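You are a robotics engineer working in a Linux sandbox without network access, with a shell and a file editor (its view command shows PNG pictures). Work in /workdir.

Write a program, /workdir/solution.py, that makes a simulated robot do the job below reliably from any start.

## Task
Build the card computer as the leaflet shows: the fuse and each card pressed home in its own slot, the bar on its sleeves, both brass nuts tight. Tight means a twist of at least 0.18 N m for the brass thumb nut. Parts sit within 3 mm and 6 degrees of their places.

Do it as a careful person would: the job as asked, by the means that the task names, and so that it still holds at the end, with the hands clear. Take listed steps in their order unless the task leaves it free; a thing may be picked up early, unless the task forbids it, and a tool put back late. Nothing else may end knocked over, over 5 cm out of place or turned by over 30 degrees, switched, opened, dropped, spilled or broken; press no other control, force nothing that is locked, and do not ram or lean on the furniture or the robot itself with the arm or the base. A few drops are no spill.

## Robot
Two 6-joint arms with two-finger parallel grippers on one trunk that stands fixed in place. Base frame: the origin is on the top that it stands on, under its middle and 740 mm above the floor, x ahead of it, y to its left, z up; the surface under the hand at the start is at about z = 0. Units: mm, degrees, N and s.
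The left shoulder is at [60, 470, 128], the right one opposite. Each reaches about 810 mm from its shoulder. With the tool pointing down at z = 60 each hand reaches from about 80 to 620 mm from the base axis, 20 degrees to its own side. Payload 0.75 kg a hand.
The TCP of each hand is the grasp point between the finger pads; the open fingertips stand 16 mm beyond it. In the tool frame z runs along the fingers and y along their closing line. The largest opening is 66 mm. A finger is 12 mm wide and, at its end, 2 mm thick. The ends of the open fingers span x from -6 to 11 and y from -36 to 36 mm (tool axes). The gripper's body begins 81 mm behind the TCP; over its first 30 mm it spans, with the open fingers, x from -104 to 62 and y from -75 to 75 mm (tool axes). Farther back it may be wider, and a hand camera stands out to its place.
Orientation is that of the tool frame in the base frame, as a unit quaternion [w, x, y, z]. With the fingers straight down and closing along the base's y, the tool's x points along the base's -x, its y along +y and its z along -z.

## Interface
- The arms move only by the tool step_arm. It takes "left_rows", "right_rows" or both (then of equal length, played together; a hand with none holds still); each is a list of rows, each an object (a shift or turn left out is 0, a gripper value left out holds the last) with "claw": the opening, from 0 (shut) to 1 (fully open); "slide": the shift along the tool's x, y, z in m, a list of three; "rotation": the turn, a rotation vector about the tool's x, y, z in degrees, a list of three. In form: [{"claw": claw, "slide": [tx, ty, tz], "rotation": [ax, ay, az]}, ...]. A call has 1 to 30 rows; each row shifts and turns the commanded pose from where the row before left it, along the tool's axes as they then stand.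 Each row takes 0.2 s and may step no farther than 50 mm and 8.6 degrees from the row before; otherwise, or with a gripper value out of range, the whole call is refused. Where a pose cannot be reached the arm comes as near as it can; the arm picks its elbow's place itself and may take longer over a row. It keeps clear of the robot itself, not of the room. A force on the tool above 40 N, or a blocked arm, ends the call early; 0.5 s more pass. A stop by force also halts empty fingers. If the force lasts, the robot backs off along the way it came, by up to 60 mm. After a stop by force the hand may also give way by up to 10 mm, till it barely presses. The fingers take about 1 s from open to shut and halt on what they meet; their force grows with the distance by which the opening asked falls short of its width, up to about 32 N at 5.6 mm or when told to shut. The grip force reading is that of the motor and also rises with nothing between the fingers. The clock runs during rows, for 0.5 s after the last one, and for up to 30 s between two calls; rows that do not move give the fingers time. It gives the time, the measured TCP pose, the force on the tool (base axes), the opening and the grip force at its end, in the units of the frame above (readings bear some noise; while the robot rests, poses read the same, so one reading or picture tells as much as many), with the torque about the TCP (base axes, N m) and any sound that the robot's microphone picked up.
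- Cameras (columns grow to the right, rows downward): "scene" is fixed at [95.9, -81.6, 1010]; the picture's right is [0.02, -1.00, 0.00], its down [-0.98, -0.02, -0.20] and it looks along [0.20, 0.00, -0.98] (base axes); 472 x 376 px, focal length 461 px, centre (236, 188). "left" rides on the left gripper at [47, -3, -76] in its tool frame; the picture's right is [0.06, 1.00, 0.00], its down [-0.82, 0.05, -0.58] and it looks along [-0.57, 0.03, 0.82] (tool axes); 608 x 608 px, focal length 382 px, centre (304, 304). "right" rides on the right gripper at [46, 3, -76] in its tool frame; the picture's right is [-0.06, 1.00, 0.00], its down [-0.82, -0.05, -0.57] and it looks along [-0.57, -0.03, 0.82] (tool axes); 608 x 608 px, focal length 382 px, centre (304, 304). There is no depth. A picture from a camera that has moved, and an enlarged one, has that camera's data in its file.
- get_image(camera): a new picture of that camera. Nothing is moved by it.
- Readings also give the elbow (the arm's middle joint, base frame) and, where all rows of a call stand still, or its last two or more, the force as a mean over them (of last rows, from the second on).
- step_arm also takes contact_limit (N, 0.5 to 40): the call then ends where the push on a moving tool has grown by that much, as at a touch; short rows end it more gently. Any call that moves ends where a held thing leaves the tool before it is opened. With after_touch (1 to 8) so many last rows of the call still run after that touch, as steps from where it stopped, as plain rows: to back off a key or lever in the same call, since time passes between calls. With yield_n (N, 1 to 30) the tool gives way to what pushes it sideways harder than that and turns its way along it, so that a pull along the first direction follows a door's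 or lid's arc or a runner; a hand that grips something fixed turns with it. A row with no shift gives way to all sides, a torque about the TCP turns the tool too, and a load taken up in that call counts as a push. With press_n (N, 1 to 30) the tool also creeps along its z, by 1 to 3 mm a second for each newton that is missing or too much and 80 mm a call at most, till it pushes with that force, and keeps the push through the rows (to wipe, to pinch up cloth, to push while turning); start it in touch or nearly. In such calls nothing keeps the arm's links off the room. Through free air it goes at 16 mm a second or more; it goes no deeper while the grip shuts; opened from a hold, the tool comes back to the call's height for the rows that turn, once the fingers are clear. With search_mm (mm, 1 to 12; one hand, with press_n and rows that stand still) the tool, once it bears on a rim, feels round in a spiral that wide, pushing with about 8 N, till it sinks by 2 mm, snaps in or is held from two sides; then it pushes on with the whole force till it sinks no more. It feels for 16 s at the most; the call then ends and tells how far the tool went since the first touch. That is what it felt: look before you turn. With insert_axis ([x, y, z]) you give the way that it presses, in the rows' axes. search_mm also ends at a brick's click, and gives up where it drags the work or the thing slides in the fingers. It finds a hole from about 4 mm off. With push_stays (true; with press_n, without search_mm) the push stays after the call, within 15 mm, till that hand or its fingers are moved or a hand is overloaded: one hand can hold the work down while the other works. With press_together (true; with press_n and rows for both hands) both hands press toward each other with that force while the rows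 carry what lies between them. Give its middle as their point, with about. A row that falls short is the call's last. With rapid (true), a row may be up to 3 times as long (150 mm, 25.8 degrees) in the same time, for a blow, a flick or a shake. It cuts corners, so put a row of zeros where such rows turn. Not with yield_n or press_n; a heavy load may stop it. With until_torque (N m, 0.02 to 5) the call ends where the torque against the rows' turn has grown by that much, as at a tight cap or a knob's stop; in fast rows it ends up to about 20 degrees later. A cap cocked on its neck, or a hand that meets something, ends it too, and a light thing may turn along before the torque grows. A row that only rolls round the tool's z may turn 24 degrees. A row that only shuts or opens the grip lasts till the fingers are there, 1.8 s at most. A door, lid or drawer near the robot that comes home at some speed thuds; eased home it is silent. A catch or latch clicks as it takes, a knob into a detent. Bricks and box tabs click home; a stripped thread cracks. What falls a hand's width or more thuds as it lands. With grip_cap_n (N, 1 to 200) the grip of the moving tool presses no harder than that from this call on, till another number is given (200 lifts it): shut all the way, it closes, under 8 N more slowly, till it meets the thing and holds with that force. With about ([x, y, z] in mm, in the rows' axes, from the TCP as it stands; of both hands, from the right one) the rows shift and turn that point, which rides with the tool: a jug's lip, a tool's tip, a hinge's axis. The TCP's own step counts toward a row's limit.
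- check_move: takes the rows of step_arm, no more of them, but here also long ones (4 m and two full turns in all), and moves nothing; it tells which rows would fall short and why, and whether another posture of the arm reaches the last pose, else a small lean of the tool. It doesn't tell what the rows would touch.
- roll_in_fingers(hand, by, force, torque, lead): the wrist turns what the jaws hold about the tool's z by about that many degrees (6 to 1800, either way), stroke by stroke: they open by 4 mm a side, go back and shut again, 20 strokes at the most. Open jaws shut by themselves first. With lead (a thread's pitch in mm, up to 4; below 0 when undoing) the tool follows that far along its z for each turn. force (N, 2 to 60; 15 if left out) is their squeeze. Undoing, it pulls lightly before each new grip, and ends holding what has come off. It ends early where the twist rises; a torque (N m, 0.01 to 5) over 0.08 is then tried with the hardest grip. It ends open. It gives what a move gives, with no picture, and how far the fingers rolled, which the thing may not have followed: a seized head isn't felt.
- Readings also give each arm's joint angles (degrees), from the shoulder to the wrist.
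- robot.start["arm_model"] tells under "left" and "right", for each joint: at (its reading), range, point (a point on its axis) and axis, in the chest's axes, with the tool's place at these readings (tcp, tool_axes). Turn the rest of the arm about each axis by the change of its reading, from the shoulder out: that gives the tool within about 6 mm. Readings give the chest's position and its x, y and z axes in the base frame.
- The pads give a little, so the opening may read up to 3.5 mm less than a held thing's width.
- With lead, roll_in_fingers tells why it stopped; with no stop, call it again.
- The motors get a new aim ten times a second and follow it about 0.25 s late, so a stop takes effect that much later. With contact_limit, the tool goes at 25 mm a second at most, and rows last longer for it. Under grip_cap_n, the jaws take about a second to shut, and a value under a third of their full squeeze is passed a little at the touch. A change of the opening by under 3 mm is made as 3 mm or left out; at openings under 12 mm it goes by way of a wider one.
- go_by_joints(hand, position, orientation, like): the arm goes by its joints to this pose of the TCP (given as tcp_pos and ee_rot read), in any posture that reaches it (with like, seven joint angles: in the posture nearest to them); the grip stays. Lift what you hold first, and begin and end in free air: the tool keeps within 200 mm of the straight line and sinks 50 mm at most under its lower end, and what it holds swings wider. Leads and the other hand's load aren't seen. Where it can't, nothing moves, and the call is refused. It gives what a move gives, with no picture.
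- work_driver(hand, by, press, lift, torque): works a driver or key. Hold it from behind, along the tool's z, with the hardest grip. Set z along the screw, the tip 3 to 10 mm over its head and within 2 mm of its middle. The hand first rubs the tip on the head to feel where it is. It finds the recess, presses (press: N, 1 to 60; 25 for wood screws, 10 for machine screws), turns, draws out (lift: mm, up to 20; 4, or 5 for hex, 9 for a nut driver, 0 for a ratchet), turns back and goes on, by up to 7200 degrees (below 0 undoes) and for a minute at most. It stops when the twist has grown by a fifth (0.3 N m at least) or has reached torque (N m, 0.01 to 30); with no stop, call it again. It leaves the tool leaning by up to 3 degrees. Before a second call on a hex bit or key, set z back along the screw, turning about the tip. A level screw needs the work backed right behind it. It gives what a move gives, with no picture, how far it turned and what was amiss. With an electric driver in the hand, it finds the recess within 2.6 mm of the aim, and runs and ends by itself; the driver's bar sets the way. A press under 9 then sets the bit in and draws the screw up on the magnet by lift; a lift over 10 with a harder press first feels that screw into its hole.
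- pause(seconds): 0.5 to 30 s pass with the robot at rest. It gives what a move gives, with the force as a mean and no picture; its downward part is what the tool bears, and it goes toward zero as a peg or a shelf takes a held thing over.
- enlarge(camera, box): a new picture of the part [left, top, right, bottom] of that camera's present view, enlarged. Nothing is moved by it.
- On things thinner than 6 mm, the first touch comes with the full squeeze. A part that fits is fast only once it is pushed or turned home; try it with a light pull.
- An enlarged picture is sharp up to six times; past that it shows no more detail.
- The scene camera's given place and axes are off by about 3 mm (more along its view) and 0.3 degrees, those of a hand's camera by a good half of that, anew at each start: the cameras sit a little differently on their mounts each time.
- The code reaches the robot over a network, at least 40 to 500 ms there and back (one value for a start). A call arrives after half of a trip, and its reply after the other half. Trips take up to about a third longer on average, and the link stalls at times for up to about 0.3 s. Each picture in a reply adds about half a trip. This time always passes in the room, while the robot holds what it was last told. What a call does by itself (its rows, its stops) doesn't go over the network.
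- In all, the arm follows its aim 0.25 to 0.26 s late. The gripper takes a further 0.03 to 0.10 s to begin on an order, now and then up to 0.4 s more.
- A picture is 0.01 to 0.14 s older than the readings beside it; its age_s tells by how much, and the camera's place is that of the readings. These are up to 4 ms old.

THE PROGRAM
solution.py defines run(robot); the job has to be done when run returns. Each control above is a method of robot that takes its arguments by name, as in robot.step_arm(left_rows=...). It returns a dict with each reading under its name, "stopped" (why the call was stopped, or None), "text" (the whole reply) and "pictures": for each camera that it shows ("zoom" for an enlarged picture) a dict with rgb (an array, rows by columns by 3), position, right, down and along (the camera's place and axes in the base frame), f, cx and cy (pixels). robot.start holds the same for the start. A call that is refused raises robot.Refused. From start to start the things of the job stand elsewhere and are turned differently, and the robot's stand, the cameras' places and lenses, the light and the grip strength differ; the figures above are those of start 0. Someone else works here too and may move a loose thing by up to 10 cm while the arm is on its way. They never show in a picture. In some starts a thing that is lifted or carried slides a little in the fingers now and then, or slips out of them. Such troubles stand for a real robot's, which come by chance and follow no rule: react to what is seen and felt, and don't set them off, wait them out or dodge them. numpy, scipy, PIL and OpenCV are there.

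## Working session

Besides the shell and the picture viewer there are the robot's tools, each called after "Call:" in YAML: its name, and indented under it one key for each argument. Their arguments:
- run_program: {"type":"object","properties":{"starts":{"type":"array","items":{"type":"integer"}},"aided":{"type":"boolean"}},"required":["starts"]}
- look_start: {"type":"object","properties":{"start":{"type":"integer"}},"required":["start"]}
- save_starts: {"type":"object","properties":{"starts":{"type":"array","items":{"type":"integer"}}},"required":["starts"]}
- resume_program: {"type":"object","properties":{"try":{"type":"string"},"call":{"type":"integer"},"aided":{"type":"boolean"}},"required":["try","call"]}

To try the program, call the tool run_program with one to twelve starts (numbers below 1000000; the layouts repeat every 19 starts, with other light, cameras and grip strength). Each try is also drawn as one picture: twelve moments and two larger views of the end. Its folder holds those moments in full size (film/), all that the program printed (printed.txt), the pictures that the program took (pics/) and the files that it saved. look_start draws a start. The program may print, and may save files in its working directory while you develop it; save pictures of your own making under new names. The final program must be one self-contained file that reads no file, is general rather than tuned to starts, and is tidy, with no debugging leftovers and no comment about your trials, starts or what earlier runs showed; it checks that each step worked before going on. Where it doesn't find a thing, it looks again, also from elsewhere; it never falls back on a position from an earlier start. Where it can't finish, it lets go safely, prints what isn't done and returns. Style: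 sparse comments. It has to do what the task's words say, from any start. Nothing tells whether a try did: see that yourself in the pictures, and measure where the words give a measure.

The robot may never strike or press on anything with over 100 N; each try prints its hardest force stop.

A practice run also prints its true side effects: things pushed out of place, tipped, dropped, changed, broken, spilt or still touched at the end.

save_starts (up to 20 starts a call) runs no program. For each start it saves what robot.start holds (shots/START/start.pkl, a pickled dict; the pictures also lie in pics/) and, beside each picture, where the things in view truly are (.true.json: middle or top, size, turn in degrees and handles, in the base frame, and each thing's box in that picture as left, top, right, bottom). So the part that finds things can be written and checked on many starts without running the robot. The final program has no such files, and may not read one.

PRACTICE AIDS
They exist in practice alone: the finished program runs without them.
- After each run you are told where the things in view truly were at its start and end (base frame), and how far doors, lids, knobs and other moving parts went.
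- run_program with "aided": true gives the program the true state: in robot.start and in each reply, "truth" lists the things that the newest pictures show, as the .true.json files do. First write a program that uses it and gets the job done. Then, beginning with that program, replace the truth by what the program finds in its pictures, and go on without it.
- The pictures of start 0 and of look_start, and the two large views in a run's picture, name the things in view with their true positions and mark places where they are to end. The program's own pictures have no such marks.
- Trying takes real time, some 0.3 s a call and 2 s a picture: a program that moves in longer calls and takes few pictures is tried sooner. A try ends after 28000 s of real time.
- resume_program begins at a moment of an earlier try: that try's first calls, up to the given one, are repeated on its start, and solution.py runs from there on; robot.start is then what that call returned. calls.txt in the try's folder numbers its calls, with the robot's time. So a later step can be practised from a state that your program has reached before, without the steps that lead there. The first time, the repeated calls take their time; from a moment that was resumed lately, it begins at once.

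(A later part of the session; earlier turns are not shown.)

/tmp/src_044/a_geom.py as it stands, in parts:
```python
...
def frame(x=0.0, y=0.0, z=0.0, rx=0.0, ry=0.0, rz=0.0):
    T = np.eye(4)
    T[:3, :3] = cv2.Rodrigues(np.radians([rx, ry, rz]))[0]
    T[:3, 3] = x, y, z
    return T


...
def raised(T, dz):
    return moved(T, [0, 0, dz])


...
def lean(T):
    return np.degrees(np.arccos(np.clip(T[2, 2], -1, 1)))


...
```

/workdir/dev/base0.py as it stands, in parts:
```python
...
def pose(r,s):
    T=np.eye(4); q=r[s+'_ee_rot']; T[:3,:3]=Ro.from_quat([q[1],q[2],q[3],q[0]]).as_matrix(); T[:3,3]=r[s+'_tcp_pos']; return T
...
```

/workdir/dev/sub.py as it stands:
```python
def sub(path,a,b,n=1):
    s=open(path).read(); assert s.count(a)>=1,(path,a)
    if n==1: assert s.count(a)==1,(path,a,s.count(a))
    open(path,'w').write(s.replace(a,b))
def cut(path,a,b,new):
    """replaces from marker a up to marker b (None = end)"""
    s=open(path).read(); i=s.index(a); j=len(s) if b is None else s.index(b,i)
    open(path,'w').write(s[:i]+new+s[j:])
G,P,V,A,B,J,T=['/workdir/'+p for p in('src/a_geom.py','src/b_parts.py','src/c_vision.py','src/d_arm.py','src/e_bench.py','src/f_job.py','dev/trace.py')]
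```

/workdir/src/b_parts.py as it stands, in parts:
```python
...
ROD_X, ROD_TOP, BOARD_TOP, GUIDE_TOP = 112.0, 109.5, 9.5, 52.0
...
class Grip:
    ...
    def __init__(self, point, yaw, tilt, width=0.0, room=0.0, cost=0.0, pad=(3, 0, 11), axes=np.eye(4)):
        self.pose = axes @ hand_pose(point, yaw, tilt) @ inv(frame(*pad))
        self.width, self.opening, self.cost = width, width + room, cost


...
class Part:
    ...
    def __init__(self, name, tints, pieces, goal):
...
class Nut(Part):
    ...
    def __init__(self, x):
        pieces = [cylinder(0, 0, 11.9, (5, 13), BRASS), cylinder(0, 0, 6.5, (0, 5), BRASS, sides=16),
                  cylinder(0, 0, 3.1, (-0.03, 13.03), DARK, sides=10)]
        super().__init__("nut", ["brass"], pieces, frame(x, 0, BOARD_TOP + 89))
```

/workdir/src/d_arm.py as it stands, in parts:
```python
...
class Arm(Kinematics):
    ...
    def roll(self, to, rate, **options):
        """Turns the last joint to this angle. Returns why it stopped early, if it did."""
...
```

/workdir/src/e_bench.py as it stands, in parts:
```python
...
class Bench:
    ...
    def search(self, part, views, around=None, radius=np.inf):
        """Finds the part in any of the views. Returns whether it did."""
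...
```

```bash
cd /workdir; for r in 053_start100 044_start81; do echo == $r; grep -nE 'nut|set_down' runs/$r/log.txt | cut -c1-220 | head -50; done; sed -n 1130,1182p runs/055_start119/calls.txt | tr '\n' ';' | sed 's/ s step_arm//g';  sed -n 1100,1130p runs/055_start119/calls.txt | tr '\n' ';' | sed 's/ s step_arm//g'
```

```text
== 053_start100
12:[28 59s]   search nut True [-156.   -19.9   -0.4   -0.    -0.     0. ]
13:[28 59s]   search nut True [-224.6 -183.4    0.1   -0.     0.    -0. ]
14:[28 59s]   found vid[-93 158  73] sou[  3 161  73] ser[-61 160  73] pro[-29 160  72] mem[-125  157   73] pro[ 35 164  72] fus[-43 266   5] sle[105 259  46] sle[104 214  46] bar[ -66 -139   18] nut[-156  -20    9] nut[
275:[846 1407s] FETCH nut
276:[846 1407s]  plan nut 1.74 right False pick [106.5  17.6 119.6 -36.   69.6 -33.9] lean 37 put [ 33.8  15.1 124.1  -9.4  79.3  -2.9] lean 37 [  -0.1 -234.9    0.    -0.    -0.  -120. ]
284:[867 1451s] TROUBLE in fetch the nut slipped out
285:[867 1451s] LET GO nut False
288:[902 1516s]   search nut True [-158.   -22.9   -1.9    0.3   -1.6   -0. ]
289:[902 1516s]   search nut True [-225.7 -182.7   -1.5    0.9    0.7   -0. ]
290:[902 1516s]   hunt nut 13s new (array([-158.,  -22.,    6.]), 9)
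291:[902 1516s]   hunt nut 11s new (array([-226., -183.,    8.]), 6)
292:[902 1516s]   found nut[-158  -22    6] nut[-226 -183    8]
293:[902 1516s] FETCH nut
294:[902 1516s]  plan nut 8.98 right False pick [114.5   4.7 138.5  -7.6  71.9  -9.8] lean 34 put [ -6.   12.5 128.4  37.4  63.3  46.9] lean 37 [  89.9 -235.2    0.     0.     0.   -75. ]
304:[921 1576s] SET DOWN nut [  89.9 -235.2    0.     0.     0.   -75. ]
308:[936 1610s] FETCH nut
309:[936 1610s]  plan nut 0.50 right True pick [ 18.5   2.6 130.9  -2.   48.5  67.8] lean 0 put [48.1 18.3 86.4 -2.1 77.1  7.4] lean 0 
318:[956 1638s] INSERT nut
366:[1032 1802s] FETCH nut
367:[1032 1802s]  plan nut 2.41 right True pick [ 89.6   1.4 133.6 -11.8  40.6  55.6] lean 9 put [ 77.8  -1.  112.7  -2.   70.1   7.1] lean 0 
369:[1037 1817s]  plan nut 3.83 right False pick [ 98.3   3.7 132.2 -27.9  46.8 -59.1] lean 18 put [  4.2  -0.5 138.5  28.5  41.6  90.1] lean 20 [  89.9 -235.3    0.     0.     0.   -15. ]
371:[1042 1830s]  plan nut None
372:[1042 1830s]  plan nut None
373:[1042 1830s] TROUBLE in fetch the nut is out of reach
374:[1042 1830s] LET GO nut False
378:[1079 1926s]   search nut True [-157.6  -23.6   -1.    -0.2   -0.4   -0. ]
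379:[1079 1926s]   hunt nut 12s kept (array([-158.,  -24.,    8.]), 0)
380:[1079 1926s]   found nut[-158  -24    8]
381:[1079 1926s] FETCH nut
382:[1079 1926s]  plan nut 2.04 right False pick [103.8  21.2 113.8 -29.5  76.2 -27.3] lean 37 put [ -7.8   8.2 135.5  45.3  55.8  51.7] lean 37 [  89.9 -235.3    0.     0.     0.   120. ]
384:[1084 1957s]  plan nut None
385:[1084 1957s]  plan nut None
386:[1084 1957s] TROUBLE in fetch the nut is out of reach
387:[1084 1957s] LET GO nut False
391:[1120 2053s]   search nut True [-157.3  -23.    -1.     1.5   -2.5   -0. ]
392:[1120 2053s]   hunt nut 14s kept (array([-158.,  -23.,    8.]), 3)
393:[1120 2053s]   found nut[-158  -23    8]
394:[1120 2053s] FETCH nut
395:[1120 2053s]  plan nut 8.47 right True pick [ 87.    3.6 129.7  -5.4  46.9  63.6] lean 3 put [ 77.8  -1.  112.7  -2.   70.1   7.1] lean 0 
397:[1124 2079s]  plan nut 2.13 right False pick [ 96.    4.7 129.8 -24.2  49.7 115.8] lean 16 put [  5.5  -0.6 138.   28.1  41.6 -88.1] lean 20 [  89.9 -235.3    0.     0.     0.    75. ]
404:[1143 2108s] SET DOWN nut [  89.9 -235.3    0.     0.     0.    75. ]
408:[1159 2142s] FETCH nut
409:[1159 2142s]  plan nut 0.50 right True pick [ 18.4   2.6 130.9  -2.   48.5  67.7] lean 0 put [ 77.8  -1.  112.7  -2.1  70.1   7.2] lean 0 
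418:[1179 2176s] INSERT nut
== 044_start81
12:[28 68s]   search nut True [-156.1  -20.2   -0.1    0.     0.     0. ]
13:[28 68s]   search nut True [-225.1 -183.3   -0.6    0.    -0.1   -0. ]
14:[28 68s]   found vid[-93 158  73] sou[  3 162  72] ser[-61 159  73] pro[-29 161  73] mem[-125  157   73] pro[ 35 164  72] fus[-43 266   5] sle[106 260  45] sle[105 214  45] bar[ -66 -140   18] nut[-156  -20    9] nut[
301:[869 1686s] FETCH nut
302:[869 1686s]  plan nut 1.74 right False pick [106.4  17.4 119.7 -35.9  69.6 -34.2] lean 37 put [ 33.8  14.9 124.2  -9.4  79.3  -3. ] lean 37 [  -0.1 -234.8    0.    -0.    -0.  -120. ]
310:[892 1742s] SET DOWN nut [  -0.1 -234.8    0.    -0.    -0.  -120. ]
314:[907 1776s] FETCH nut
315:[907 1776s]  plan nut 0.05 right True pick [ 26.3 -11.8 147.5  -2.1  46.1   0.5] lean 0 put [48.1 18.2 86.6 -2.1 77.   7.4] lean 0 
324:[927 1811s] INSERT nut
374:[1010 2008s] FETCH nut
375:[1010 2008s]  plan nut 4.12 right False pick [106.1  -6.6 145.6  -1.9  62.6   5.2] lean 20 put [ 27.5   3.  133.6  -3.3  65.2   2.5] lean 20 [  -0.1 -234.8    0.     0.     0.   -75. ]
384:[1029 2050s] SET DOWN nut [  -0.1 -234.8    0.     0.     0.   -75. ]
388:[1044 2081s] FETCH nut
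389:[1044 2081s]  plan nut 0.05 right True pick [ 26.3 -11.8 147.5  -2.   46.1   0.5] lean 0 put [ 77.8  -1.1 112.8  -2.   70.    7. ] lean 0 
398:[1062 2111s] INSERT nut
1130 1725.2;1131 1727.3;1132 1728.3;1133 1729.3;1134 1730.4;1135 1731.4;1136 1734.2;1137 1736.9;1138 1739.7;1139 1740.7;1140 1741.6;1141 1742.8;1142 1744.0;1143 1746.1;1144 1752.5;1145 1754.4;1146 1756.6;1147 1758.8;1148 1759.9;1149 1761.1;1150 1762.3;1151 1765.0;1152 1767.8;1153 1770.6;1154 1771.5;1155 1772.5;1156 1773.7;1157 1775.0;1158 1777.5;1159 1783.8;1160 1788.2;1161 1790.4;1162 1792.6;1163 1793.5;1164 1794.7;1165 1795.9;1166 1797.2;1167 1798.2;1168 1799.2;1169 1800.5;1170 1801.5;1171 1802.9;1172 1804.4;1173 1806.0;1174 1807.2;1175 1808.1;1176 1809.5;1177 1811.0;1178 1814.1;1179 1817.7;1180 1818.8;1181 1819.8;1182 1823.8;1100 1671.7;1101 1671.8 s get_image;1102 1672.0 s enlarge;1103 1672.0 s get_image;1104 1674.4;1105 1679.1;1106 1680.5;1107 1687.1;1108 1689.5;1109 1689.5 s get_image;1110 1692.0;1111 1694.2;1112 1696.4;1113 1696.4 s get_image;1114 1698.1;1115 1699.3;1116 1700.5;1117 1701.6;1118 1703.0;1119 1704.0;1120 1704.9;1121 1705.9;1122 1707.2;1123 1708.2;1124 1709.4;1125 1710.7;1126 1711.9;1127 1714.0;1128 1720.4;1129 1723.0;1130 1725.2;
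```

```bash
cd /workdir; cat > solution.py <<'E'
import numpy as np, cv2
from scipy.spatial.transform import Rotation
def show(tag,r):
    print(tag,r['time'],r['right_tcp_pos'],r['right_wrist_force'],r['right_gripper_width'],r['right_joint angles'])
def run(robot):
    r=robot.start; show('start',r)
    for c in ('right','scene','left'):
        cv2.imwrite('my_%s.png'%c,robot.get_image(camera=c)['pictures'][c]['rgb'][:,:,::-1])
    R=Rotation.from_quat(np.roll(r['right_ee_rot'],-1)).as_matrix()
    print('axis',R[:,2].round(2))
    for i in range(12):
        r=robot.step_arm(right_rows=[{'slide':(R.T@[0,0,-.002]).tolist()},{}]); show(i,r)
        if r['right_wrist_force'][2]>18: break
    cv2.imwrite('my_right2.png',robot.get_image(camera='right')['pictures']['right']['rgb'][:,:,::-1])
E
```

```text
(no output)
```

Call:
resume_program:
  try: "055_start119"
  call: 1138

```text
start 119: the program ran to its end; ended at 1742 s after 6 calls; force stops 0; side effects: cc nut is still touched; picture: runs/056_start119/film.png
truly, at the start (base frame, mm): holding bar middle [188.0, -288.0, 18.0], turned -97.0 degrees; spacer sleeve middle [346.0, 113.0, 46.0], turned 89.0 degrees; spacer sleeve middle [345.0, 67.0, 46.0], turned 89.0 degrees; processor card middle [212.0, 14.0, 44.0], turned -88.0 degrees; memory card middle [116.0, 10.0, 44.0], turned -88.0 degrees; program card middle [276.0, 16.0, 44.0], turned -88.0 degrees; video card middle [148.0, 12.0, 44.0], turned -88.0 degrees; sound card middle [244.0, 15.0, 44.0], turned -88.0 degrees; serial card middle [180.0, 13.0, 44.0], turned -88.0 degrees; green blade fuse middle [195.0, 113.0, 4.0], turned 162.0 degrees; brass thumb nut middle [15.0, -331.0, 7.0], turned -169.0 degrees; black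 thumb nut middle [235.0, 205.0, 79.0], turned -90.0 degrees; pink peg holder middle [345.0, 63.0, 13.0], turned -91.0 degrees; pink card holder middle [197.0, 13.0, 18.0], turned -88.0 degrees; computer leaflet middle [521.0, -206.0, 133.0], turned -100.0 degrees; pink bar rest middle [188.0, -288.0, 7.0], turned -97.0 degrees
truly, at the end (base frame, mm): holding bar middle [240.0, -147.0, 94.0], turned -90.0 degrees; spacer sleeve middle [128.0, -147.0, 50.0], turned 27.0 degrees; spacer sleeve middle [352.0, -147.0, 50.0], turned 42.0 degrees; processor card middle [160.0, -148.0, 52.0], turned -90.0 degrees; memory card middle [192.0, -147.0, 52.0], turned -90.0 degrees; program card middle [224.0, -147.0, 52.0], turned -90.0 degrees; video card middle [256.0, -147.0, 52.0], turned -90.0 degrees; sound card middle [288.0, -147.0, 52.0], turned -90.0 degrees; serial card middle [320.0, -147.0, 52.0], turned -90.0 degrees; green blade fuse middle [128.0, -189.0, 31.0], turned 90.0 degrees; brass thumb nut middle [352.0, -147.0, 105.0], turned 81.0 degrees; brass thumb nut middle [238.0, -385.0, 7.0], turned -157.0 degrees; pink bar rest middle [188.0, -288.0, 7.0], turned -97.0 degrees; black thumb nut middle [235.0, 321.0, 79.0], turned -90.0 degrees; burnt regulator module middle [190.0, 413.0, 29.0], turned -90.0 degrees; power supply cover middle [235.0, 263.0, 53.0], turned -90.0 degrees
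start 1739.7 [251.2, -381.7, 25.6] [1.8, 2.0, 6.0] 22.4 [33.7, 14.5, 0.0, 124.0, -9.5, 80.5, -3.5]
axis [-0.42 -0.48 -0.77]
0 1741.0 [251.2, -381.7, 25.6] [-0.9, 0.9, 12.6] 22.4 [33.7, 14.5, 0.0, 124.0, -9.5, 80.5, -3.4]
1 1741.9 [251.2, -381.7, 25.5] [1.3, 2.3, 19.5] 22.4 [33.7, 14.5, 0.0, 124.0, -9.5, 80.5, -3.3]
```

```bash
cd /workdir; cp keep/solution_055.py solution.py; ls runs/056_start119; python3 - <<'E'
import cv2,numpy as np
d='runs/056_start119/'
a=cv2.imread(d+'my_right.png'); b=cv2.imread('runs/055_start119/pics/1181_right.png')
cv2.imwrite('/tmp/m.png',np.hstack([b,a,cv2.resize(a[120:323,200:403],(608,608),interpolation=cv2.INTER_CUBIC)]))
E
sed -n 276,285p runs/053_start100/log.txt | cut -c1-250; sed -n 302,314p runs/044_start81/log.txt | cut -c1-250; sed -n 375,388p runs/044_start81/log.txt | cut -c1-250
```

```text
calls.txt
film
film.png
my_left.png
my_right.png
my_right2.png
my_scene.png
pics
printed.txt
solution.py
[846 1407s]  plan nut 1.74 right False pick [106.5  17.6 119.6 -36.   69.6 -33.9] lean 37 put [ 33.8  15.1 124.1  -9.4  79.3  -2.9] lean 37 [  -0.1 -234.9    0.    -0.    -0.  -120. ]
[853 1431s]   confirm True 0.83 moved [-0.   0.4  1.6 -0.   0.  -0. ] at [-156.1  -19.6    1.2   -0.    -0.    -0. ]
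[855 1436s]   settle True 2 [ 0.3 -0.3 -0.1  0.1  0.1  0.2]
[856 1436s]   confirm True 0.82 moved [-0.1  0.2  2.   0.1 -0.   0. ] at [-156.1  -19.4    3.1    0.1   -0.1    0. ]
[863 1445s]   lower 6 [-0.4  0.3  0.2  0.2  0.2  0.1] left -0.2 F 37/2 32/2 26/1 22/2 20/2 19/3 [0.5 0.6]
[864 1447s]   claw 0 22.40 25.30
[867 1451s]    STOP stopped in row 4 (right hand): the held thing left the tool; the commanded pose is now the measured one
[867 1451s]   lift 3 [-1.1  0.3 11.7 -0.9  0.2 -0.2]
[867 1451s] TROUBLE in fetch the nut slipped out
[867 1451s] LET GO nut False
[869 1686s]  plan nut 1.74 right False pick [106.4  17.4 119.7 -35.9  69.6 -34.2] lean 37 put [ 33.8  14.9 124.2  -9.4  79.3  -3. ] lean 37 [  -0.1 -234.8    0.    -0.    -0.  -120. ]
[876 1713s]   confirm True 0.83 moved [ 0.9  0.6 -1.1  0.1  0.  -0. ] at [-155.2  -19.6   -1.2    0.1    0.    -0. ]
[878 1719s]   settle True 2 [ 0.1  0.2  0.8 -0.  -0.  -0.1]
[879 1719s]   confirm True 0.68 moved [-1.   0.3  3.   0.   0.   0. ] at [-156.2  -19.4    1.8    0.2    0.1    0. ]
[880 1723s]   settle True 1 [-0.1  1.1  1.8  0.4 -0.1  0. ]
[887 1734s]   lower 6 [-0.3 -0.3 -0.2 -0.1 -0.1  0. ] left 0.2 F 38/2 33/1 27/2 24/3 20/2 18/2 [0.1 0.6]
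[888 1736s]   claw 0 22.50 23.80
[892 1742s]   lift 4 [-0.5  0.1 15.6 -1.5  0.3  0. ]
[892 1742s] SET DOWN nut [  -0.1 -234.8    0.    -0.    -0.  -120. ]
[897 1760s]   settle True 2 [ 0.4 -0.6 -0.2  0.1 -0.1  0.1]
[902 1768s]   lower 5 [-0.1  0.9 -7.   0.1  0.  -0. ] left 7.0 F 25/1 22/2 18/12 18/15 18/12 [2.5 3.1]
[907 1776s]   lift 4 [-0.1 -0.  31.6 -0.2  0.7  0.3]
[907 1776s] FETCH nut
[1010 2008s]  plan nut 4.12 right False pick [106.1  -6.6 145.6  -1.9  62.6   5.2] lean 20 put [ 27.5   3.  133.6  -3.3  65.2   2.5] lean 20 [  -0.1 -234.8    0.     0.     0.   -75. ]
[1015 2026s]   locate right False [0. 0. 0. 0. 0. 0.]
[1015 2026s]   confirm True 0.95 moved [-0.3  0.3 -0.6 -0.  -0.  -0. ] at [-225.3 -183.    -1.2   -0.    -0.1   -0. ]
[1017 2032s]   settle True 2 [-0.1  0.1 -0.8  0.   0.  -0. ]
[1018 2032s]   locate right False [ 0.  0. -0. -0. -0. -0.]
[1018 2032s]   confirm True 0.97 moved [-0.2 -0.3 -0.1 -0.   0.  -0. ] at [-225.5 -183.2   -1.3   -0.    -0.1   -0. ]
[1025 2044s]   lower 6 [ 0.6 -0.2 -0.5 -0.   0.1 -0.2] left 0.5 F 37/3 34/3 30/3 26/4 20/4 17/4 [0.4 0.6]
[1026 2046s]   claw 0 24.10 23.60
[1029 2050s]   lift 3 [-0.3 -0.3 14.7 -0.7 -0.1 -0. ]
[1029 2050s] SET DOWN nut [  -0.1 -234.8    0.     0.     0.   -75. ]
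[1033 2063s]   settle True 2 [-0.1 -0.7 -0.5 -0.2  0.1  0.3]
[1039 2072s]   lower 6 [-0.8 -0.1 -3.4  0.1  0.3 -0. ] left 3.4 F 27/3 24/2 19/3 17/16 17/16 17/10 [ 1.2 -0.8]
[1044 2081s]   lift 4 [-0.4 -0.2 30.5  0.1  0.8  0.3]
[1044 2081s] FETCH nut
```

View /tmp/m.png

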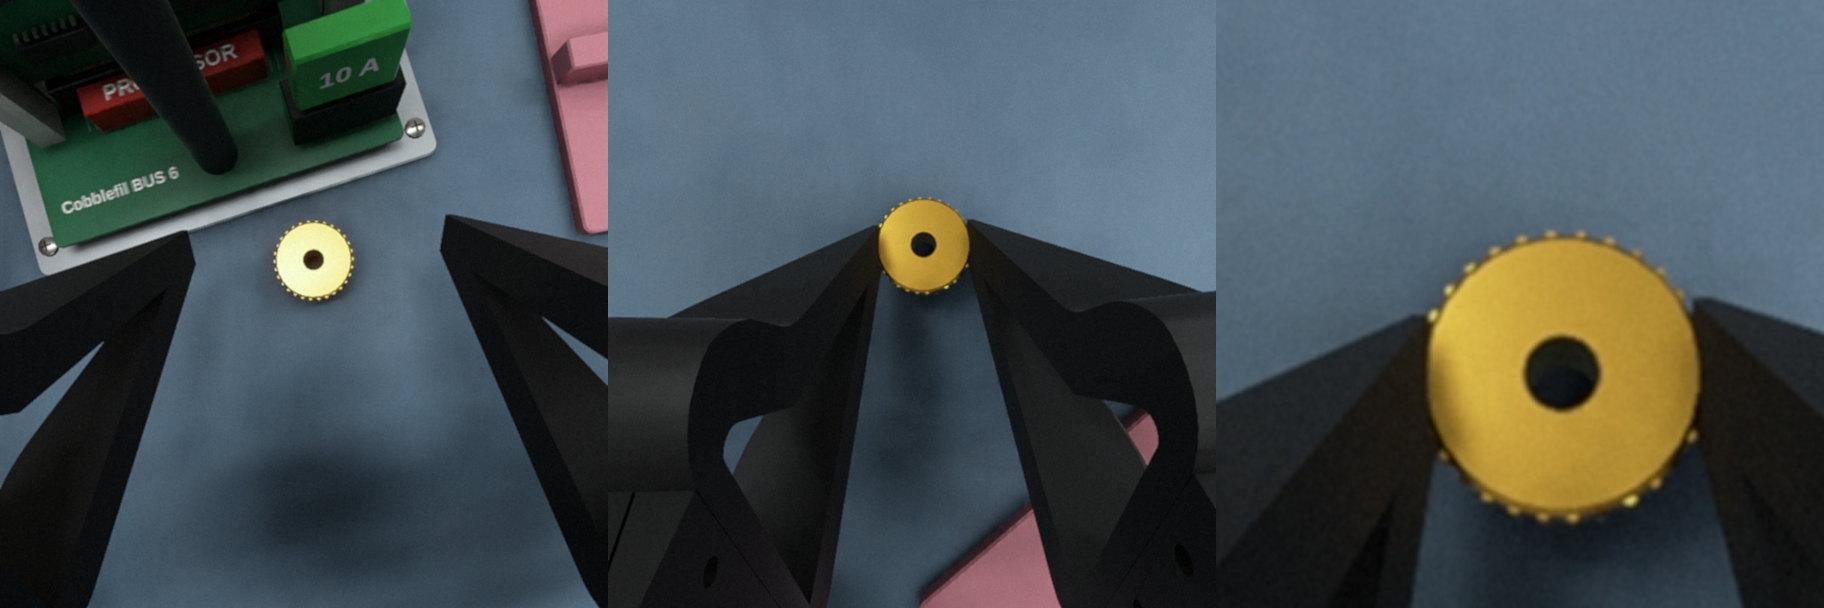

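```bash
cd /workdir; cat src/e_bench.py; grep -n 'def fit_model' -A75 src/c_vision.py
```

```text
# ---------------------------------------------------------------- what is on the bench

CELL, CORNER, CELLS = 2.0, -600.0, 650


def cells_of(points):
    return np.clip(np.round((points[..., :2] - CORNER) / CELL).astype(int), 0, CELLS - 1)


def disc(radius):
    return cv2.getStructuringElement(cv2.MORPH_ELLIPSE, (2 * int(radius / CELL) + 1,) * 2)


def height_map(scene):
    heights = np.zeros((CELLS, CELLS), np.float32)
    tops = [apply(pose, piece.points) for shape, pose in scene for piece in shape.pieces]
    for points in sorted(tops, key=lambda p: p[:, 2].max()):
        cv2.fillConvexPoly(heights, cv2.convexHull(cells_of(points)[:, ::-1].astype(np.int32)), float(points[:, 2].max()))
    return heights


@functools.lru_cache(None)
def hand_points(width):
    pieces = hand_pieces(width)
    return [np.vstack([p.surface(spacing) for p in group]) for group, spacing in ((pieces[:2], 3), (pieces[2:4], 5), (pieces[4:], 8))]


class Terrain:
    """A height map, grown by several margins."""

    MARGINS = ((0, 2, 4), (2, 4, 10), (4, 10, 20))

    def __init__(self, heights):
        self.grown = {m: cv2.dilate(heights - 2 * (heights < 10), disc(m)) for m in (0, 2, 4, 10, 20)}

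    def depth(self, points, margin):
        """How far the lowest of the points lies under the grown surface."""
        i, j = cells_of(points).T
        return (self.grown[margin][i, j] - points[:, 2]).max()

    def crowding(self, tool, width):
        """A cost for how near the hand comes to things; infinite if it touches."""
        groups = [apply(tool, points) for points in hand_points(round(width))]
        for margins, cost in zip(self.MARGINS, (np.inf, 8.0, 2.0)):
            if any(self.depth(g, m) + k * m > 0 for g, m, k in zip(groups, margins, (0, 0.7, 0.7))):
                return cost
        return 0.0


class Bench:
    def __init__(self):
        self.board = Shape(board_pieces())
        self.parts = [Card(name) for name in ("video", "sound", "serial", "processor", "memory", "program")]
        self.parts += [Fuse(), Sleeve(ROD_X), Sleeve(-ROD_X), Bar(), Nut(ROD_X), Nut(-ROD_X)]
        self.ground = np.zeros((CELLS, CELLS), np.float32)
        self.clutter = np.ones((CELLS, CELLS), bool)        # where something high has stood all along

    def scene(self, without=None):
        return [(self.board, np.eye(4))] + [(p.shape, p.pose) for p in self.parts if p.pose is not None and p is not without]

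    def terrain(self, without=None, later=False):
        """What stands about now and, if asked, what will by the time that the part left out is fitted."""
        coming = [(p.shape, p.goal) for p in self.parts[:self.parts.index(without)]] if later else []
        return Terrain(np.maximum(self.ground, height_map(self.scene(without) + coming)))

    def chart(self, views, trunk):
        """Bounds the heights of unknown things: they rise from wherever the bare bench was never seen."""
        axis = CORNER + CELL * np.arange(CELLS)
        grid = np.stack(np.meshgrid(axis, axis, 0.0, indexing="ij"), -1)[:, :, 0]
        bare, low = np.zeros((2, CELLS, CELLS), np.uint8)
        for view in views:
            pixels, depth = view.project(grid)
            seen = (pixels > 2).all(2) & (pixels < view.size - 3).all(2) & (norm(grid - view.pose[:3, 3], axis=2) < 2 * view.pose[2, 3])
            bare |= seen & (view.sample(view.mask("bench"), pixels) > 0)
            low |= seen & (view.sample(cv2.morphologyEx(view.mask("pink"), cv2.MORPH_OPEN, np.ones((5, 5))), pixels) > 0)
        standing = [(p.shape, p.pose) for p in self.parts if p.pose is not None and p.place()[2] > 32]
        lying = [thing for thing in self.scene() if all(thing[0] is not shape for shape, _ in standing)]
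        bare = cv2.morphologyEx(bare, cv2.MORPH_OPEN, disc(4)) | (cv2.dilate(height_map(lying), disc(6)) > 0)
        low = (low & (cv2.dilate(height_map(self.scene()[1:]), disc(50)) > 0)) | (cv2.dilate(height_map(standing), disc(14)) > 0)
        covered = cv2.morphologyEx(1 - bare, cv2.MORPH_OPEN, disc(2))
        unknown = cv2.morphologyEx(covered & (1 - low), cv2.MORPH_OPEN, disc(6))
        small = unknown & (1 - cv2.morphologyEx(unknown, cv2.MORPH_OPEN, disc(66)))
        edge, inside = (CELL * cv2.distanceTransform(m, cv2.DIST_L2, 5) for m in (covered, unknown))
        propped = cv2.dilate(height_map(lying[1:]), disc(6)) > 18
        self.ground = np.maximum.reduce([np.minimum(4 * edge, 37), np.minimum(6 * inside, 100) * small, np.minimum(2.2 * inside, 270),
                                         np.float32(8) * propped])
        self.ground[norm(grid[..., :2] - trunk[:2], axis=2) < 38] = 900
        self.clutter &= self.ground > 40

    def flatten(self, part):
        """Takes what lies low round the part to be no higher than its underside, and so leaves it to be felt."""
        around = (cv2.dilate(height_map([(part.shape, part.pose)]), disc(50)) > 0) & ~self.clutter
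        self.ground[around] = np.minimum(self.ground[around], max(apply(part.pose, part.shape.points)[:, 2].min() - 4, 0))

    def refit(self, part, guess, views, reach=7.0, loose=False):
        loose |= part.loose
        spread = np.maximum(part.spread, [3, 3, 3, 5, 5, 0]) if loose else part.spread
        fit = fit_model(part.shape, guess, views, self.scene(part), spread, guess @ frame(*part.centre), reach)
        fit.pose = part.levelled(fit.pose)
        if loose:       # it is likelier to lie on the bench than a little over or under it
            fit.support -= 1.2 * min(abs(apply(fit.pose, part.shape.points)[:, 2].min()), 6)
        return fit

    def confirm(self, part, view):
        """Finds the part at or near its known place in a close view. Returns whether it did."""
        fits = [self.refit(part, part.pose @ T, [view], 10) for T in [frame()] + part.lookalikes + part.mixups * part.loose]
        best = max(fits, key=lambda fit: fit.support + 1.5 * (fit is fits[0]) if fit.count else -np.inf)
        if best.score < 0.85:
            shifts = [(x, y, 0) for x in (-10, 0, 10) for y in (-10, 0, 10) if x or y]
            guess = best.pose if best.score > part.least else part.pose
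            best = max([best] + [self.refit(part, moved(guess, shift), [view], 8) for shift in shifts], key=lambda fit: fit.score)
        found = best.score > part.least - 0.12 * (norm(apply(best.pose, part.centre) - part.place()) < 5)
        if found:
            part.pose = best.pose
        return found or self.search(part, [view], part.place(), 130)

    def find_parts(self, views):
        """Finds every part that is not yet fitted: in its place, where its colour shows, where it last was, or fallen over."""
        last = {part: (part.pose, part.pose is not None and part.entered()) for part in self.parts if not part.done}
        for part in last:
            part.last, part.pose = part.last if part.pose is None else part.place(), None
        for part, (pose, entered) in last.items():
            if not (entered and self.recall(part, pose, views, part.play)) and not self.search(part, views) and pose is not None:
                self.recall(part, pose, views, part.spread)
        for part in sorted(last, key=lambda part: part.pose is not None):
            if not self.clutter.all() and (part.pose is None or (part.loose and not part.entered())):
                self.hunt(part, views)

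    def hunt(self, part, views):
        """Looks for the part in any attitude. A pose that it was given already stands unless another is clearly better."""
        heights = cv2.erode(height_map(self.scene(part)), disc(2))
        hunt = Hunt(part, views, self.scene(part), lambda points: heights[tuple(np.moveaxis(cells_of(points), -1, 0))])
        places = np.mgrid[-330:270:6, -350:480:6, 4:110:6].reshape(3, -1).T.astype(float)
        places = places[cv2.dilate(np.uint8(self.clutter), disc(12))[tuple(cells_of(places).T)] == 0]
        best, found = 0.2 if part.pose is None else max(0.2, hunt.agreement(part.pose)), None
        for guess in hunt.guesses(places):
            if hunt.agreement(guess) > best:
                fits = [self.refit(part, guess @ T, hunt.best_views(guess), loose=True) for T in [frame()] + part.lookalikes + part.mixups]
                fit = max(fits, key=lambda fit: fit.support)
                merit = fit.score * hunt.agreement(fit.pose)
                if fit.score > 0.4 and merit > best:
                    best, found = merit, fit.pose
        if found is not None:
            part.pose, part.loose = found, True

    def recall(self, part, pose, views, spread):
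        """Finds the part near this pose. Returns whether it did."""
        fits = [fit_model(part.shape, pose, [view], self.scene(part), spread, pose @ frame(*part.centre), 7)
                for view in views if view.shows(apply(pose, [part.centre])).any()]
        best = max(fits + [Fit(None)], key=lambda fit: fit.score)
        if best.score > part.least:
            part.pose = best.pose
        return best.score > part.least

    def search(self, part, views, around=None, radius=np.inf):
        """Finds the part in any of the views. Returns whether it did."""
        others = [p.place() for p in self.parts if p.name == part.name and p is not part and p.pose is not None]
        guesses = []
        for view in views:
            for match, pose in part_guesses(part, view, self.scene(part)):
                place = apply(pose, part.centre)
                sight = view.pose[:3, 3] - place
                if (sight[2] > 0.5 * norm(sight) and all(norm(place - other) > 23 for other in others)
                        and (around is None or norm(place - around) < radius)):
                    guesses.append((match - norm(sight) / 2000, pose, view))
        best, found = 0.0, None
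        for match, pose, view in sorted(guesses, key=lambda g: -g[0])[:10]:
            fit = self.refit(part, pose, [view])
            if fit.score > part.least and match * fit.score ** 2 > best:
                best, found = match * fit.score ** 2, fit.pose
        if found is not None:
            part.pose = found
        return found is not None
151:def fit_model(shape, guess, views, scene, spread, pivot=None, reach=6.0):
152-    """Moves the model from the guess until its edges lie on those in the pictures.
153-
154-    spread is the guess's standard deviation along and about the axes of the pivot, or its covariance.
155-    Several views may each be shifted a little to agree. The score is the share of the expected edges that were found.
156-    """
157-    pivot = guess if pivot is None else pivot
158-    spread = spread if np.ndim(spread) == 2 else np.diag(np.square(np.array(spread, float)))
159-    prior = inv(block_diag(spread, np.diag(VIEW_PLAY * len(views) if len(views) > 1 else [1e-6] * 3)))
160-    x = np.zeros(len(prior))
161-
162-    def posed(state, k=None):
163-        pose = pivot @ frame(*state[:6]) @ inv(pivot) @ guess
164-        return pose if k is None else moved(pose, views[k].pose[:3, :3] @ state[6 + 3 * k:9 + 3 * k])
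165-
166-    stages = [reach] + [r for r in (7.0, 3.0, 1.5) if r < 0.8 * reach] + [1.2]
167-    for stage, radius in enumerate(stages):
168-        rows = []
169-        for k, view in enumerate(views):
170-            pose = posed(x, k)
171-            edge, _, points, across, step = expected_edges(view, shape, pose, scene)
172-            if len(edge) < 3:
173-                continue
174-            pixels, depth = view.project(points)
175-            shifted = [view.project(apply(posed(x + d, k) @ inv(pose), points))[0] for d in 0.01 * np.eye(len(x))]
176-            slope = np.stack([((s - pixels) * across).sum(1) / 0.01 for s in shifted], 1)
177-            found, strength = edge_candidates(view, points, across, step, radius)
178-            scale = depth / view.f
179-            weight = 1 / ((0.6 * scale) ** 2 + (0.12 ** 2 + (0.35 * scale) ** 2) * np.bincount(edge)[edge])
180-            rows.append((slope * scale[:, None], found * scale[:, None], strength, scale, weight))
181-        if sum(len(r[0]) for r in rows) < 12:
182-            return Fit(guess)
183-        J, found, strength, scale, weight = (np.concatenate(c) for c in zip(*rows))
184-
185-        def support(dx, blur):
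186-            miss = found - (J @ dx)[:, None]
187-            return strength * np.exp(-0.5 * (miss / np.maximum(blur, 0.8 * scale)[:, None]) ** 2)
188-
189-        def merit(dx, blur):
190-            return support(dx, blur).max(1) @ np.sqrt(weight) * np.exp(-0.01 * (x + dx) @ prior @ (x + dx))
191-
192-        def refined(dx):
193-            for blur in np.geomspace(radius / 4, radius / 9, 6):
194-                share = support(dx, blur)
195-                share /= share.sum(1, keepdims=True) + 0.08
196-                information = J.T @ (J * (share.sum(1) * weight)[:, None])
197-                dx = np.linalg.solve(information + prior, J.T @ ((share * found).sum(1) * weight) - prior @ x)
198-            return dx, information
199-
200-        starts = [np.zeros(len(x))]
201-        if stage == 0:
202-            starts += sorted(SCATTERED[:, :len(x)] @ np.linalg.cholesky(inv(prior)).T, key=lambda d: -merit(d, radius / 7))[:12]
203-        dx, information = max(map(refined, starts), key=lambda r: merit(r[0], radius / 12))
204-        x = x + dx
205-    close = np.abs(found - (J @ dx)[:, None]) < np.maximum(0.45, 1.3 * scale)[:, None]
206-    return Fit(posed(x), (close & (strength > 0.15)).any(1).mean(), len(J), information[:6, :6])
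207-
208-
209-def board_guesses(view):
210-    """Poses of the board, the likeliest first, from pairs of its coloured slot labels."""
211-    labels = [(np.array([x - 9, 5, 20]), [view.at_height(middle(b), 20) for b in view.blobs(name)])
212-              for name, x in SLOT_X.items() if name != "video"]
213-    guesses = []
214-    for (a, seen_a), (b, seen_b) in itertools.combinations([l for l in labels if l[1]], 2):
215-        for p, q in itertools.product(seen_a, seen_b):
216-            scale = norm(q - p) / norm(b - a)
217-            if norm(b - a) > 60 and 0.8 < scale < 1.25:
218-                T = frame(*(p + q) / 2, rz=np.degrees(np.arctan2(*(q - p)[1::-1])))
219-                misses = [norm(seen - apply(T, scale * (c - (a + b) / 2)), axis=1).min() for c, seen in labels if seen]
220-                guesses.append((np.exp(-np.square(misses) / 100).sum(), T @ frame(*-(a + b) / 2)))
221-    best = [T for votes, T in sorted(guesses, key=lambda g: -g[0])[:2] if votes > 2.6]
222-    return [T @ frame(y=y) for T in best for y in (0, -18, 18)]
223-
224-
225-def part_guesses(part, view, scene):
226-    """Resting poses in which the part would cover a patch of its tint that the scene doesn't account for."""
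```

```bash
cd /workdir; python3 - <<'E'
import glob,re,numpy as np,collections
rows=collections.defaultdict(list)
for f in sorted(glob.glob('runs/04[24]_*/log.txt')+glob.glob('runs/05[23]_*/log.txt')):
    cur=None;zs=[];loc=True;lean=None
    for l in open(f):
        if 'FETCH' in l: cur=l.split('FETCH ')[1].strip(); zs=[]; loc=True
        m=re.search(r'plan \w+.*? pick .*? lean (\d+)',l)
        if m: lean=int(m.group(1))
        if 'locate' in l and 'False' in l: loc=False
        if 'confirm True' in l:
            v=[float(x) for x in l.split(' at [')[1].strip(' ]\n').split()]; zs.append(v[2])
        if 'claw 0' in l and cur and zs:
            rows[cur.split()[-1]].append((lean,loc,zs[-1],float(l.split()[4]),f[5:17],len(zs))); cur=None
for k,v in rows.items():
    print(k)
    for lo,hi in((0,12),(12,27),(27,42),(42,90)):
      for loc in(True,False):
        z=np.array([r[2] for r in v if lo<=r[0]<hi and r[1]==loc]); w=np.array([r[3] for r in v if lo<=r[0]<hi and r[1]==loc])
        if len(z): print('  lean',lo,hi,'located',loc,len(z),'z',np.percentile(z,[0,10,50,90,100]).round(1),'w',np.percentile(w,[0,10,50,100]).round(1))
print([r for r in rows['nut'] if r[0]>12 or abs(r[2])>1.6])
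E
```

```text
card
  lean 0 12 located True 7 z [0.8 3.6 6.1 6.5 6.9] w [10.6 10.8 10.9 11. ]
  lean 0 12 located False 87 z [2.1 4.1 5.9 7.1 7.8] w [10.7 10.8 10.9 11.2]
  lean 12 27 located True 72 z [ 4.   5.7  6.1  6.6 19.7] w [10.7 10.8 10.9 11.2]
  lean 12 27 located False 88 z [2.3 4.6 5.8 6.4 7.1] w [10.7 10.7 10.9 11.2]
  lean 27 42 located True 15 z [3.9 4.5 5.9 6.2 6.5] w [10.8 10.8 10.9 11. ]
  lean 27 42 located False 6 z [5.5 5.6 6.2 6.5 6.7] w [10.8 10.8 10.9 48.8]
  lean 42 90 located False 7 z [5.4 5.6 6.6 7.1 7.1] w [48.6 48.7 48.8 49. ]
fuse
  lean 0 12 located True 7 z [3.5 3.7 5.8 8.4 9.1] w [27.8 27.9 28.1 31.1]
  lean 0 12 located False 15 z [2.9 3.5 4.2 5.5 7.4] w [27.9 27.9 28.  32. ]
  lean 12 27 located True 13 z [ 3.2  3.5  5.7 14.1 14.2] w [27.7 27.8 27.9 32. ]
  lean 12 27 located False 17 z [3.  4.4 4.9 5.9 6.1] w [27.7 27.8 27.9 31.9]
  lean 27 42 located True 5 z [4.7 5.  5.4 6.  6.1] w [27.7 27.7 28.  28.1]
  lean 27 42 located False 25 z [3.5 3.8 4.6 5.2 5.8] w [27.7 27.7 27.8 32. ]
  lean 42 90 located False 6 z [2.7 3.2 4.  5.  5.5] w [27.7 27.8 27.9 28. ]
sleeve
  lean 0 12 located True 2 z [7.7 7.7 7.8 7.9 7.9] w [12. 12. 12. 12.]
  lean 0 12 located False 4 z [6.5 6.5 6.6 6.8 6.9] w [12.6 12.6 12.8 13. ]
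  lean 12 27 located True 10 z [7.3 7.8 8.4 9.  9.1] w [12.  12.2 12.4 13. ]
  lean 12 27 located False 2 z [8.5 8.6 8.8 9.  9.1] w [12.8 12.8 12.9 13. ]
  lean 27 42 located True 5 z [7.1 7.4 8.4 8.8 9.1] w [12.2 12.2 12.3 12.5]
  lean 27 42 located False 59 z [5.1 6.9 8.1 8.7 9.2] w [12.  12.2 12.5 13. ]
  lean 42 90 located False 10 z [6.1 6.2 6.6 7.4 7.8] w [12.1 12.2 12.6 12.9]
bar
  lean 0 12 located True 22 z [14.4 14.7 14.8 15.1 15.2] w [19.  19.1 19.2 19.5]
  lean 0 12 located False 24 z [14.5 14.5 14.8 15.1 15.3] w [19.1 19.1 19.2 19.4]
nut
  lean 0 12 located True 27 z [-1.9 -1.1 -0.4  0.1  1.1] w [22.2 22.4 22.5 24.1]
  lean 0 12 located False 67 z [-3.2 -1.2 -0.1  1.   1.5] w [22.2 22.3 22.6 24.2]
  lean 12 27 located True 3 z [-2.7 -2.2  0.   1.1  1.4] w [22.5 22.7 23.4 24. ]
  lean 12 27 located False 5 z [-3.3 -2.5  0.1  0.8  0.8] w [22.5 22.8 23.4 24.1]
  lean 27 42 located True 3 z [0.5 0.8 1.8 2.8 3.1] w [22.4 22.4 22.5 23.6]
  lean 27 42 located False 7 z [-3.  -2.6 -1.2  0.2  0.4] w [22.3 22.4 22.6 24. ]
[(20, False, -3.3, 24.0, '042_start59/', 2), (0, False, -3.2, 24.0, '042_start59/', 2), (30, False, -0.6, 22.3, '042_start61/', 2), (30, False, -3.0, 24.0, '042_start62/', 2), (15, True, -2.7, 22.5, '042_start62/', 2), (15, True, 0.0, 23.4, '042_start64/', 2), (37, False, 0.0, 22.4, '044_start80/', 2), (37, True, 1.8, 22.5, '044_start81/', 2), (20, False, -1.3, 24.1, '044_start81/', 2), (37, False, -2.4, 22.6, '044_start83/', 2), (37, True, 0.5, 23.6, '044_start87/', 2), (20, False, 0.1, 23.3, '052_start89/', 2), (0, False, -2.0, 23.6, '052_start95/', 2), (0, False, -1.8, 23.4, '052_start95/', 2), (37, False, 0.4, 22.7, '052_start99/', 2), (37, True, 3.1, 22.4, '053_start100', 2), (34, False, -1.2, 22.7, '053_start100', 2), (16, True, 1.4, 24.0, '053_start100',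 3), (37, False, -1.7, 22.6, '053_start102', 2), (0, True, -1.9, 23.8, '053_start102', 2), (20, False, 0.8, 22.5, '053_start106', 2), (20, False, 0.7, 23.4, '053_start108', 2)]
```

```bash
cd /workdir; sed -n 366,404p runs/053_start100/log.txt | cut -c1-230; sed -n 228,275p src/f_job.py
```

```text
[1032 1802s] FETCH nut
[1032 1802s]  plan nut 2.41 right True pick [ 89.6   1.4 133.6 -11.8  40.6  55.6] lean 9 put [ 77.8  -1.  112.7  -2.   70.1   7.1] lean 0 
[1037 1817s]   confirm True 0.95 moved [-0.8 -1.6  1.8 -2.3  8.8  0.7] at [-157.7  -23.    -0.7    1.3    5.2  -88.9]
[1037 1817s]  plan nut 3.83 right False pick [ 98.3   3.7 132.2 -27.9  46.8 -59.1] lean 18 put [  4.2  -0.5 138.5  28.5  41.6  90.1] lean 20 [  89.9 -235.3    0.     0.     0.   -15. ]
[1042 1830s]   confirm True 1.00 moved [  0.5  -1.3  18.6  -3.2 178.9  11.2] at [-157.2  -24.4   17.9 -127.8  125.5    5.2]
[1042 1830s]  plan nut None
[1042 1830s]  plan nut None
[1042 1830s] TROUBLE in fetch the nut is out of reach
[1042 1830s] LET GO nut False
[1047 1861s]   lift 4 [-0.1  0.1 29.8 -0.5  0.9 -0.4]
[1047 1861s] SURVEY
[1050 1871s]   travel miss [-10.8   2.8   2.8]
[1079 1926s]   search nut True [-157.6  -23.6   -1.    -0.2   -0.4   -0. ]
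[1079 1926s]   hunt nut 12s kept (array([-158.,  -24.,    8.]), 0)
[1079 1926s]   found nut[-158  -24    8]
[1079 1926s] FETCH nut
[1079 1926s]  plan nut 2.04 right False pick [103.8  21.2 113.8 -29.5  76.2 -27.3] lean 37 put [ -7.8   8.2 135.5  45.3  55.8  51.7] lean 37 [  89.9 -235.3    0.     0.     0.   120. ]
[1084 1957s]   confirm True 0.95 moved [ -1.    0.1  19.7 179.1   0.    6.9] at [-158.6  -23.6   18.7  178.9    0.     6.3]
[1084 1957s]  plan nut None
[1084 1957s]  plan nut None
[1084 1957s] TROUBLE in fetch the nut is out of reach
[1084 1957s] LET GO nut False
[1089 1991s]   lift 4 [ 0.2  0.3 31.  -0.3  0.2  0.2]
[1089 1991s] SURVEY
[1092 2003s]   travel miss [-12.    2.7   2.3]
[1120 2053s]   search nut True [-157.3  -23.    -1.     1.5   -2.5   -0. ]
[1120 2053s]   hunt nut 14s kept (array([-158.,  -23.,    8.]), 3)
[1120 2053s]   found nut[-158  -23    8]
[1120 2053s] FETCH nut
[1120 2053s]  plan nut 8.47 right True pick [ 87.    3.6 129.7  -5.4  46.9  63.6] lean 3 put [ 77.8  -1.  112.7  -2.   70.1   7.1] lean 0 
[1124 2079s]   confirm True 0.95 moved [-0.6 -0.3  0.1 -0.2  6.2  0.2] at [-157.9  -23.3   -0.9    1.3    3.7    0.1]
[1124 2079s]  plan nut 2.13 right False pick [ 96.    4.7 129.8 -24.2  49.7 115.8] lean 16 put [  5.5  -0.6 138.   28.1  41.6 -88.1] lean 20 [  89.9 -235.3    0.     0.     0.    75. ]
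[1127 2085s]   confirm True 0.87 moved [-0.7  0.2  2.1  2.8 -1.6 -0.2] at [-158.6  -23.1    1.2    4.1    2.1   -0. ]
[1129 2090s]   settle True 2 [-0.5 -0.6  0.   0.1 -0.1  0.1]
[1130 2090s]   confirm True 0.89 moved [-0.4 -0.   0.2 -0.4  0.6  0.1] at [-159.   -23.2    1.4    3.7    2.7   -0. ]
[1138 2101s]   lower 7 [ 0.3 -1.2  0.1 -0.   0.1 -0. ] left -0.1 F 42/2 37/3 31/3 25/3 23/1 23/2 22/4 [-0.2  0.3]
[1139 2103s]   claw 0 24.00 24.60
[1143 2108s]   lift 4 [-0.5 -0.3 16.9 -0.9  0.8  0.1]
[1143 2108s] SET DOWN nut [  89.9 -235.3    0.     0.     0.    75. ]
        ways = sorted((way for way in ways if way[0] < np.inf), key=lambda way: way[0])
        if later:
            ways = list({(way[2].pose.round(1)[2, 2], way[0].round(1)): way for way in ways}.values())[:10]
        plans = [Plan(cost + effort(arm, start @ grip.pose, grip.opening, part.pull + 25), arm, grip, start, goal)
                 for (cost, arm, grip, goal), start in itertools.product(ways, starts)]
        return sorted((plan for plan in plans if plan.cost < np.inf), key=lambda plan: plan.cost)

    def spares(self, part, attitudes):
        """Poses in which the part could be set down on free bench."""
        terrain, base = self.bench.terrain(part), self.arms[0].base(self.arms[0].errors)
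        spots = [apply(base, (x, y, 0)) * [1, 1, 0] for x in range(110, 440, 45) for y in range(-380, 260, 45)]
        footprint = np.vstack([part.surface[::4], part.centre + [[15, 15, 0], [15, -15, 0], [-15, 15, 0], [-15, -15, 0]]])
        poses = [frame(*spot) @ attitude for spot in spots for attitude in attitudes]
        return [pose for pose in poses if terrain.depth(apply(pose, footprint) * [1, 1, 0], 20) <= 0]

    def choose(self, part, aside=False):
        """A plan that takes the part to its place or else, as a first step, to a free spot from where others lead on."""
        goals = [part.goal @ twin for twin in part.twins]
        direct = None if aside else next(iter(self.plans(part, [part.righted()], goals)), None)
        if direct and (direct.cost < part.awkward or part.moves > 1):
            return direct
        limit = direct.cost if direct else np.inf
        for stage, attitudes in enumerate([part.spares] + part.tumbles * (part.loose and not direct)):
            onward = self.plans(part, self.spares(part, attitudes), goals, rough=stage > 0, later=True)
            cheapest = {id(plan.start): plan for plan in onward[::-1] if plan.cost < limit - 6}
            spots, options = sorted(cheapest.values(), key=lambda plan: plan.cost), []
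            for later in spots[:20] + spots[20::len(spots) // 30 + 1]:
                firsts = (self.plans(part, [part.righted()], [later.start @ twin for twin in part.twins], rough=True)
                          or self.plans(part, [part.righted()], part.leanings(later.start), rough=True))
                options += [(first.cost + later.cost, first) for first in firsts[:1] if first.cost < limit - 4]
                if options and options[-1][1].cost < options[-1][1].grip.cost + 4:
                    break
            if options:
                return min(options, key=lambda option: option[0])[1]._replace(final=False)
            goals += [pose for later in spots[:60:6] for pose in [later.start @ twin for twin in part.twins] + part.leanings(later.start)]
        return direct

    def choose_loose(self, part):
        """A plan for a part that lies as it fell. It may take either end for the top."""
        options, pose = [], part.pose
        for flatten in (False, True):
            if flatten and not options:
                self.bench.flatten(part)
            for flip in [] if options else part.flips:
                part.pose = pose @ flip
                options += filter(None, [self.choose(part)])
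        best = min(options, key=lambda plan: plan.cost + 10 * (not plan.final) + lean(plan.goal), default=None)
        part.pose = best.start if best else pose
```

```bash
cd /workdir; cat > /tmp/ed90.py <<'E'
from sub import *
sub(P,'''        super().__init__("nut", ["brass"], pieces, frame(x, 0, BOARD_TOP + 89))
''','''        super().__init__("nut", ["brass"], pieces, frame(x, 0, BOARD_TOP + 89))

    def levelled(self, pose):
        """Also down on the bench, if it stands nearly there: one view along its axis tells its distance poorly."""
        return raised(pose, -pose[2, 3]) if 0 < pose[2, 3] < 6 and lean(pose) < 10 else super().levelled(pose)
''')
E
cd dev; PYTHONPATH=. python3 /tmp/ed90.py; cd ..; tail -8 src/b_parts.py; cat dev/e20.py; cat dev/full.py; grep -n levelled src/*.py
```

```text
    def __init__(self, x):
        pieces = [cylinder(0, 0, 11.9, (5, 13), BRASS), cylinder(0, 0, 6.5, (0, 5), BRASS, sides=16),
                  cylinder(0, 0, 3.1, (-0.03, 13.03), DARK, sides=10)]
        super().__init__("nut", ["brass"], pieces, frame(x, 0, BOARD_TOP + 89))

    def levelled(self, pose):
        """Also down on the bench, if it stands nearly there: one view along its axis tells its distance poorly."""
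        return raised(pose, -pose[2, 3]) if 0 < pose[2, 3] < 6 and lean(pose) < 10 else super().levelled(pose)
def run(robot):
  import glob
  try:
    best=None
    for f in glob.glob('/workdir/runs/%s_start*/job_i%d.pkl'%(RUN,K)):
        j,n=pickle.load(open(f,'rb')); d=sum(norm(np.subtract(j.link.state[s+'_tcp_pos'],robot.start[s+'_tcp_pos'])) for s in('left','right'))
        if best is None or d<best[0]: best=d,f
    log('FROM',best); job=unsnap(robot,best[1][14:]); P=job.bench.parts; p=P[K]
    rng=np.random.default_rng(int(best[1].split('start')[1].split('/')[0])+SEED)
    armed=[1]; swing=Arm.swing; travel=Job.travel; carrying=[0]
    def tr(s,arm,target,load=None):
        carrying[0]=load is p
        try: return travel(s,arm,target,load)
        finally: carrying[0]=0
    def sw(s,path):
        if armed[0] and carrying[0]:
            armed[0]=0; swing(s,path[:int(rng.uniform(.05,1)*len(path))]); log('DROP',p.name,vec(s.tool()@p.held)); s.claw(s.width()+8); s.claw(0)
            raise Trouble('dropped')
        swing(s,path)
    Arm.swing=sw; Job.travel=tr
    snap(job,'s'); job.persist(job.install,p,ATTEMPTS); log('RECOVERED'); job.withdraw()
  except Exception: log(traceback.format_exc()[-300:])
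_run=run
_wrap(Job,'persist',lambda s,f,p,*a:snap(s,'%s%d'%('m' if f==s.move_aside else 'i',s.bench.parts.index(p))))
def run(robot):
  try: _run(robot)
  except Exception: log(traceback.format_exc()[-900:])
  log('END')
src/b_parts.py:144:    def levelled(self, pose):
src/b_parts.py:263:    def levelled(self, pose):
src/b_parts.py:265:        return raised(pose, -pose[2, 3]) if 0 < pose[2, 3] < 6 and lean(pose) < 10 else super().levelled(pose)
src/e_bench.py:101:        fit.pose = part.levelled(fit.pose)
```

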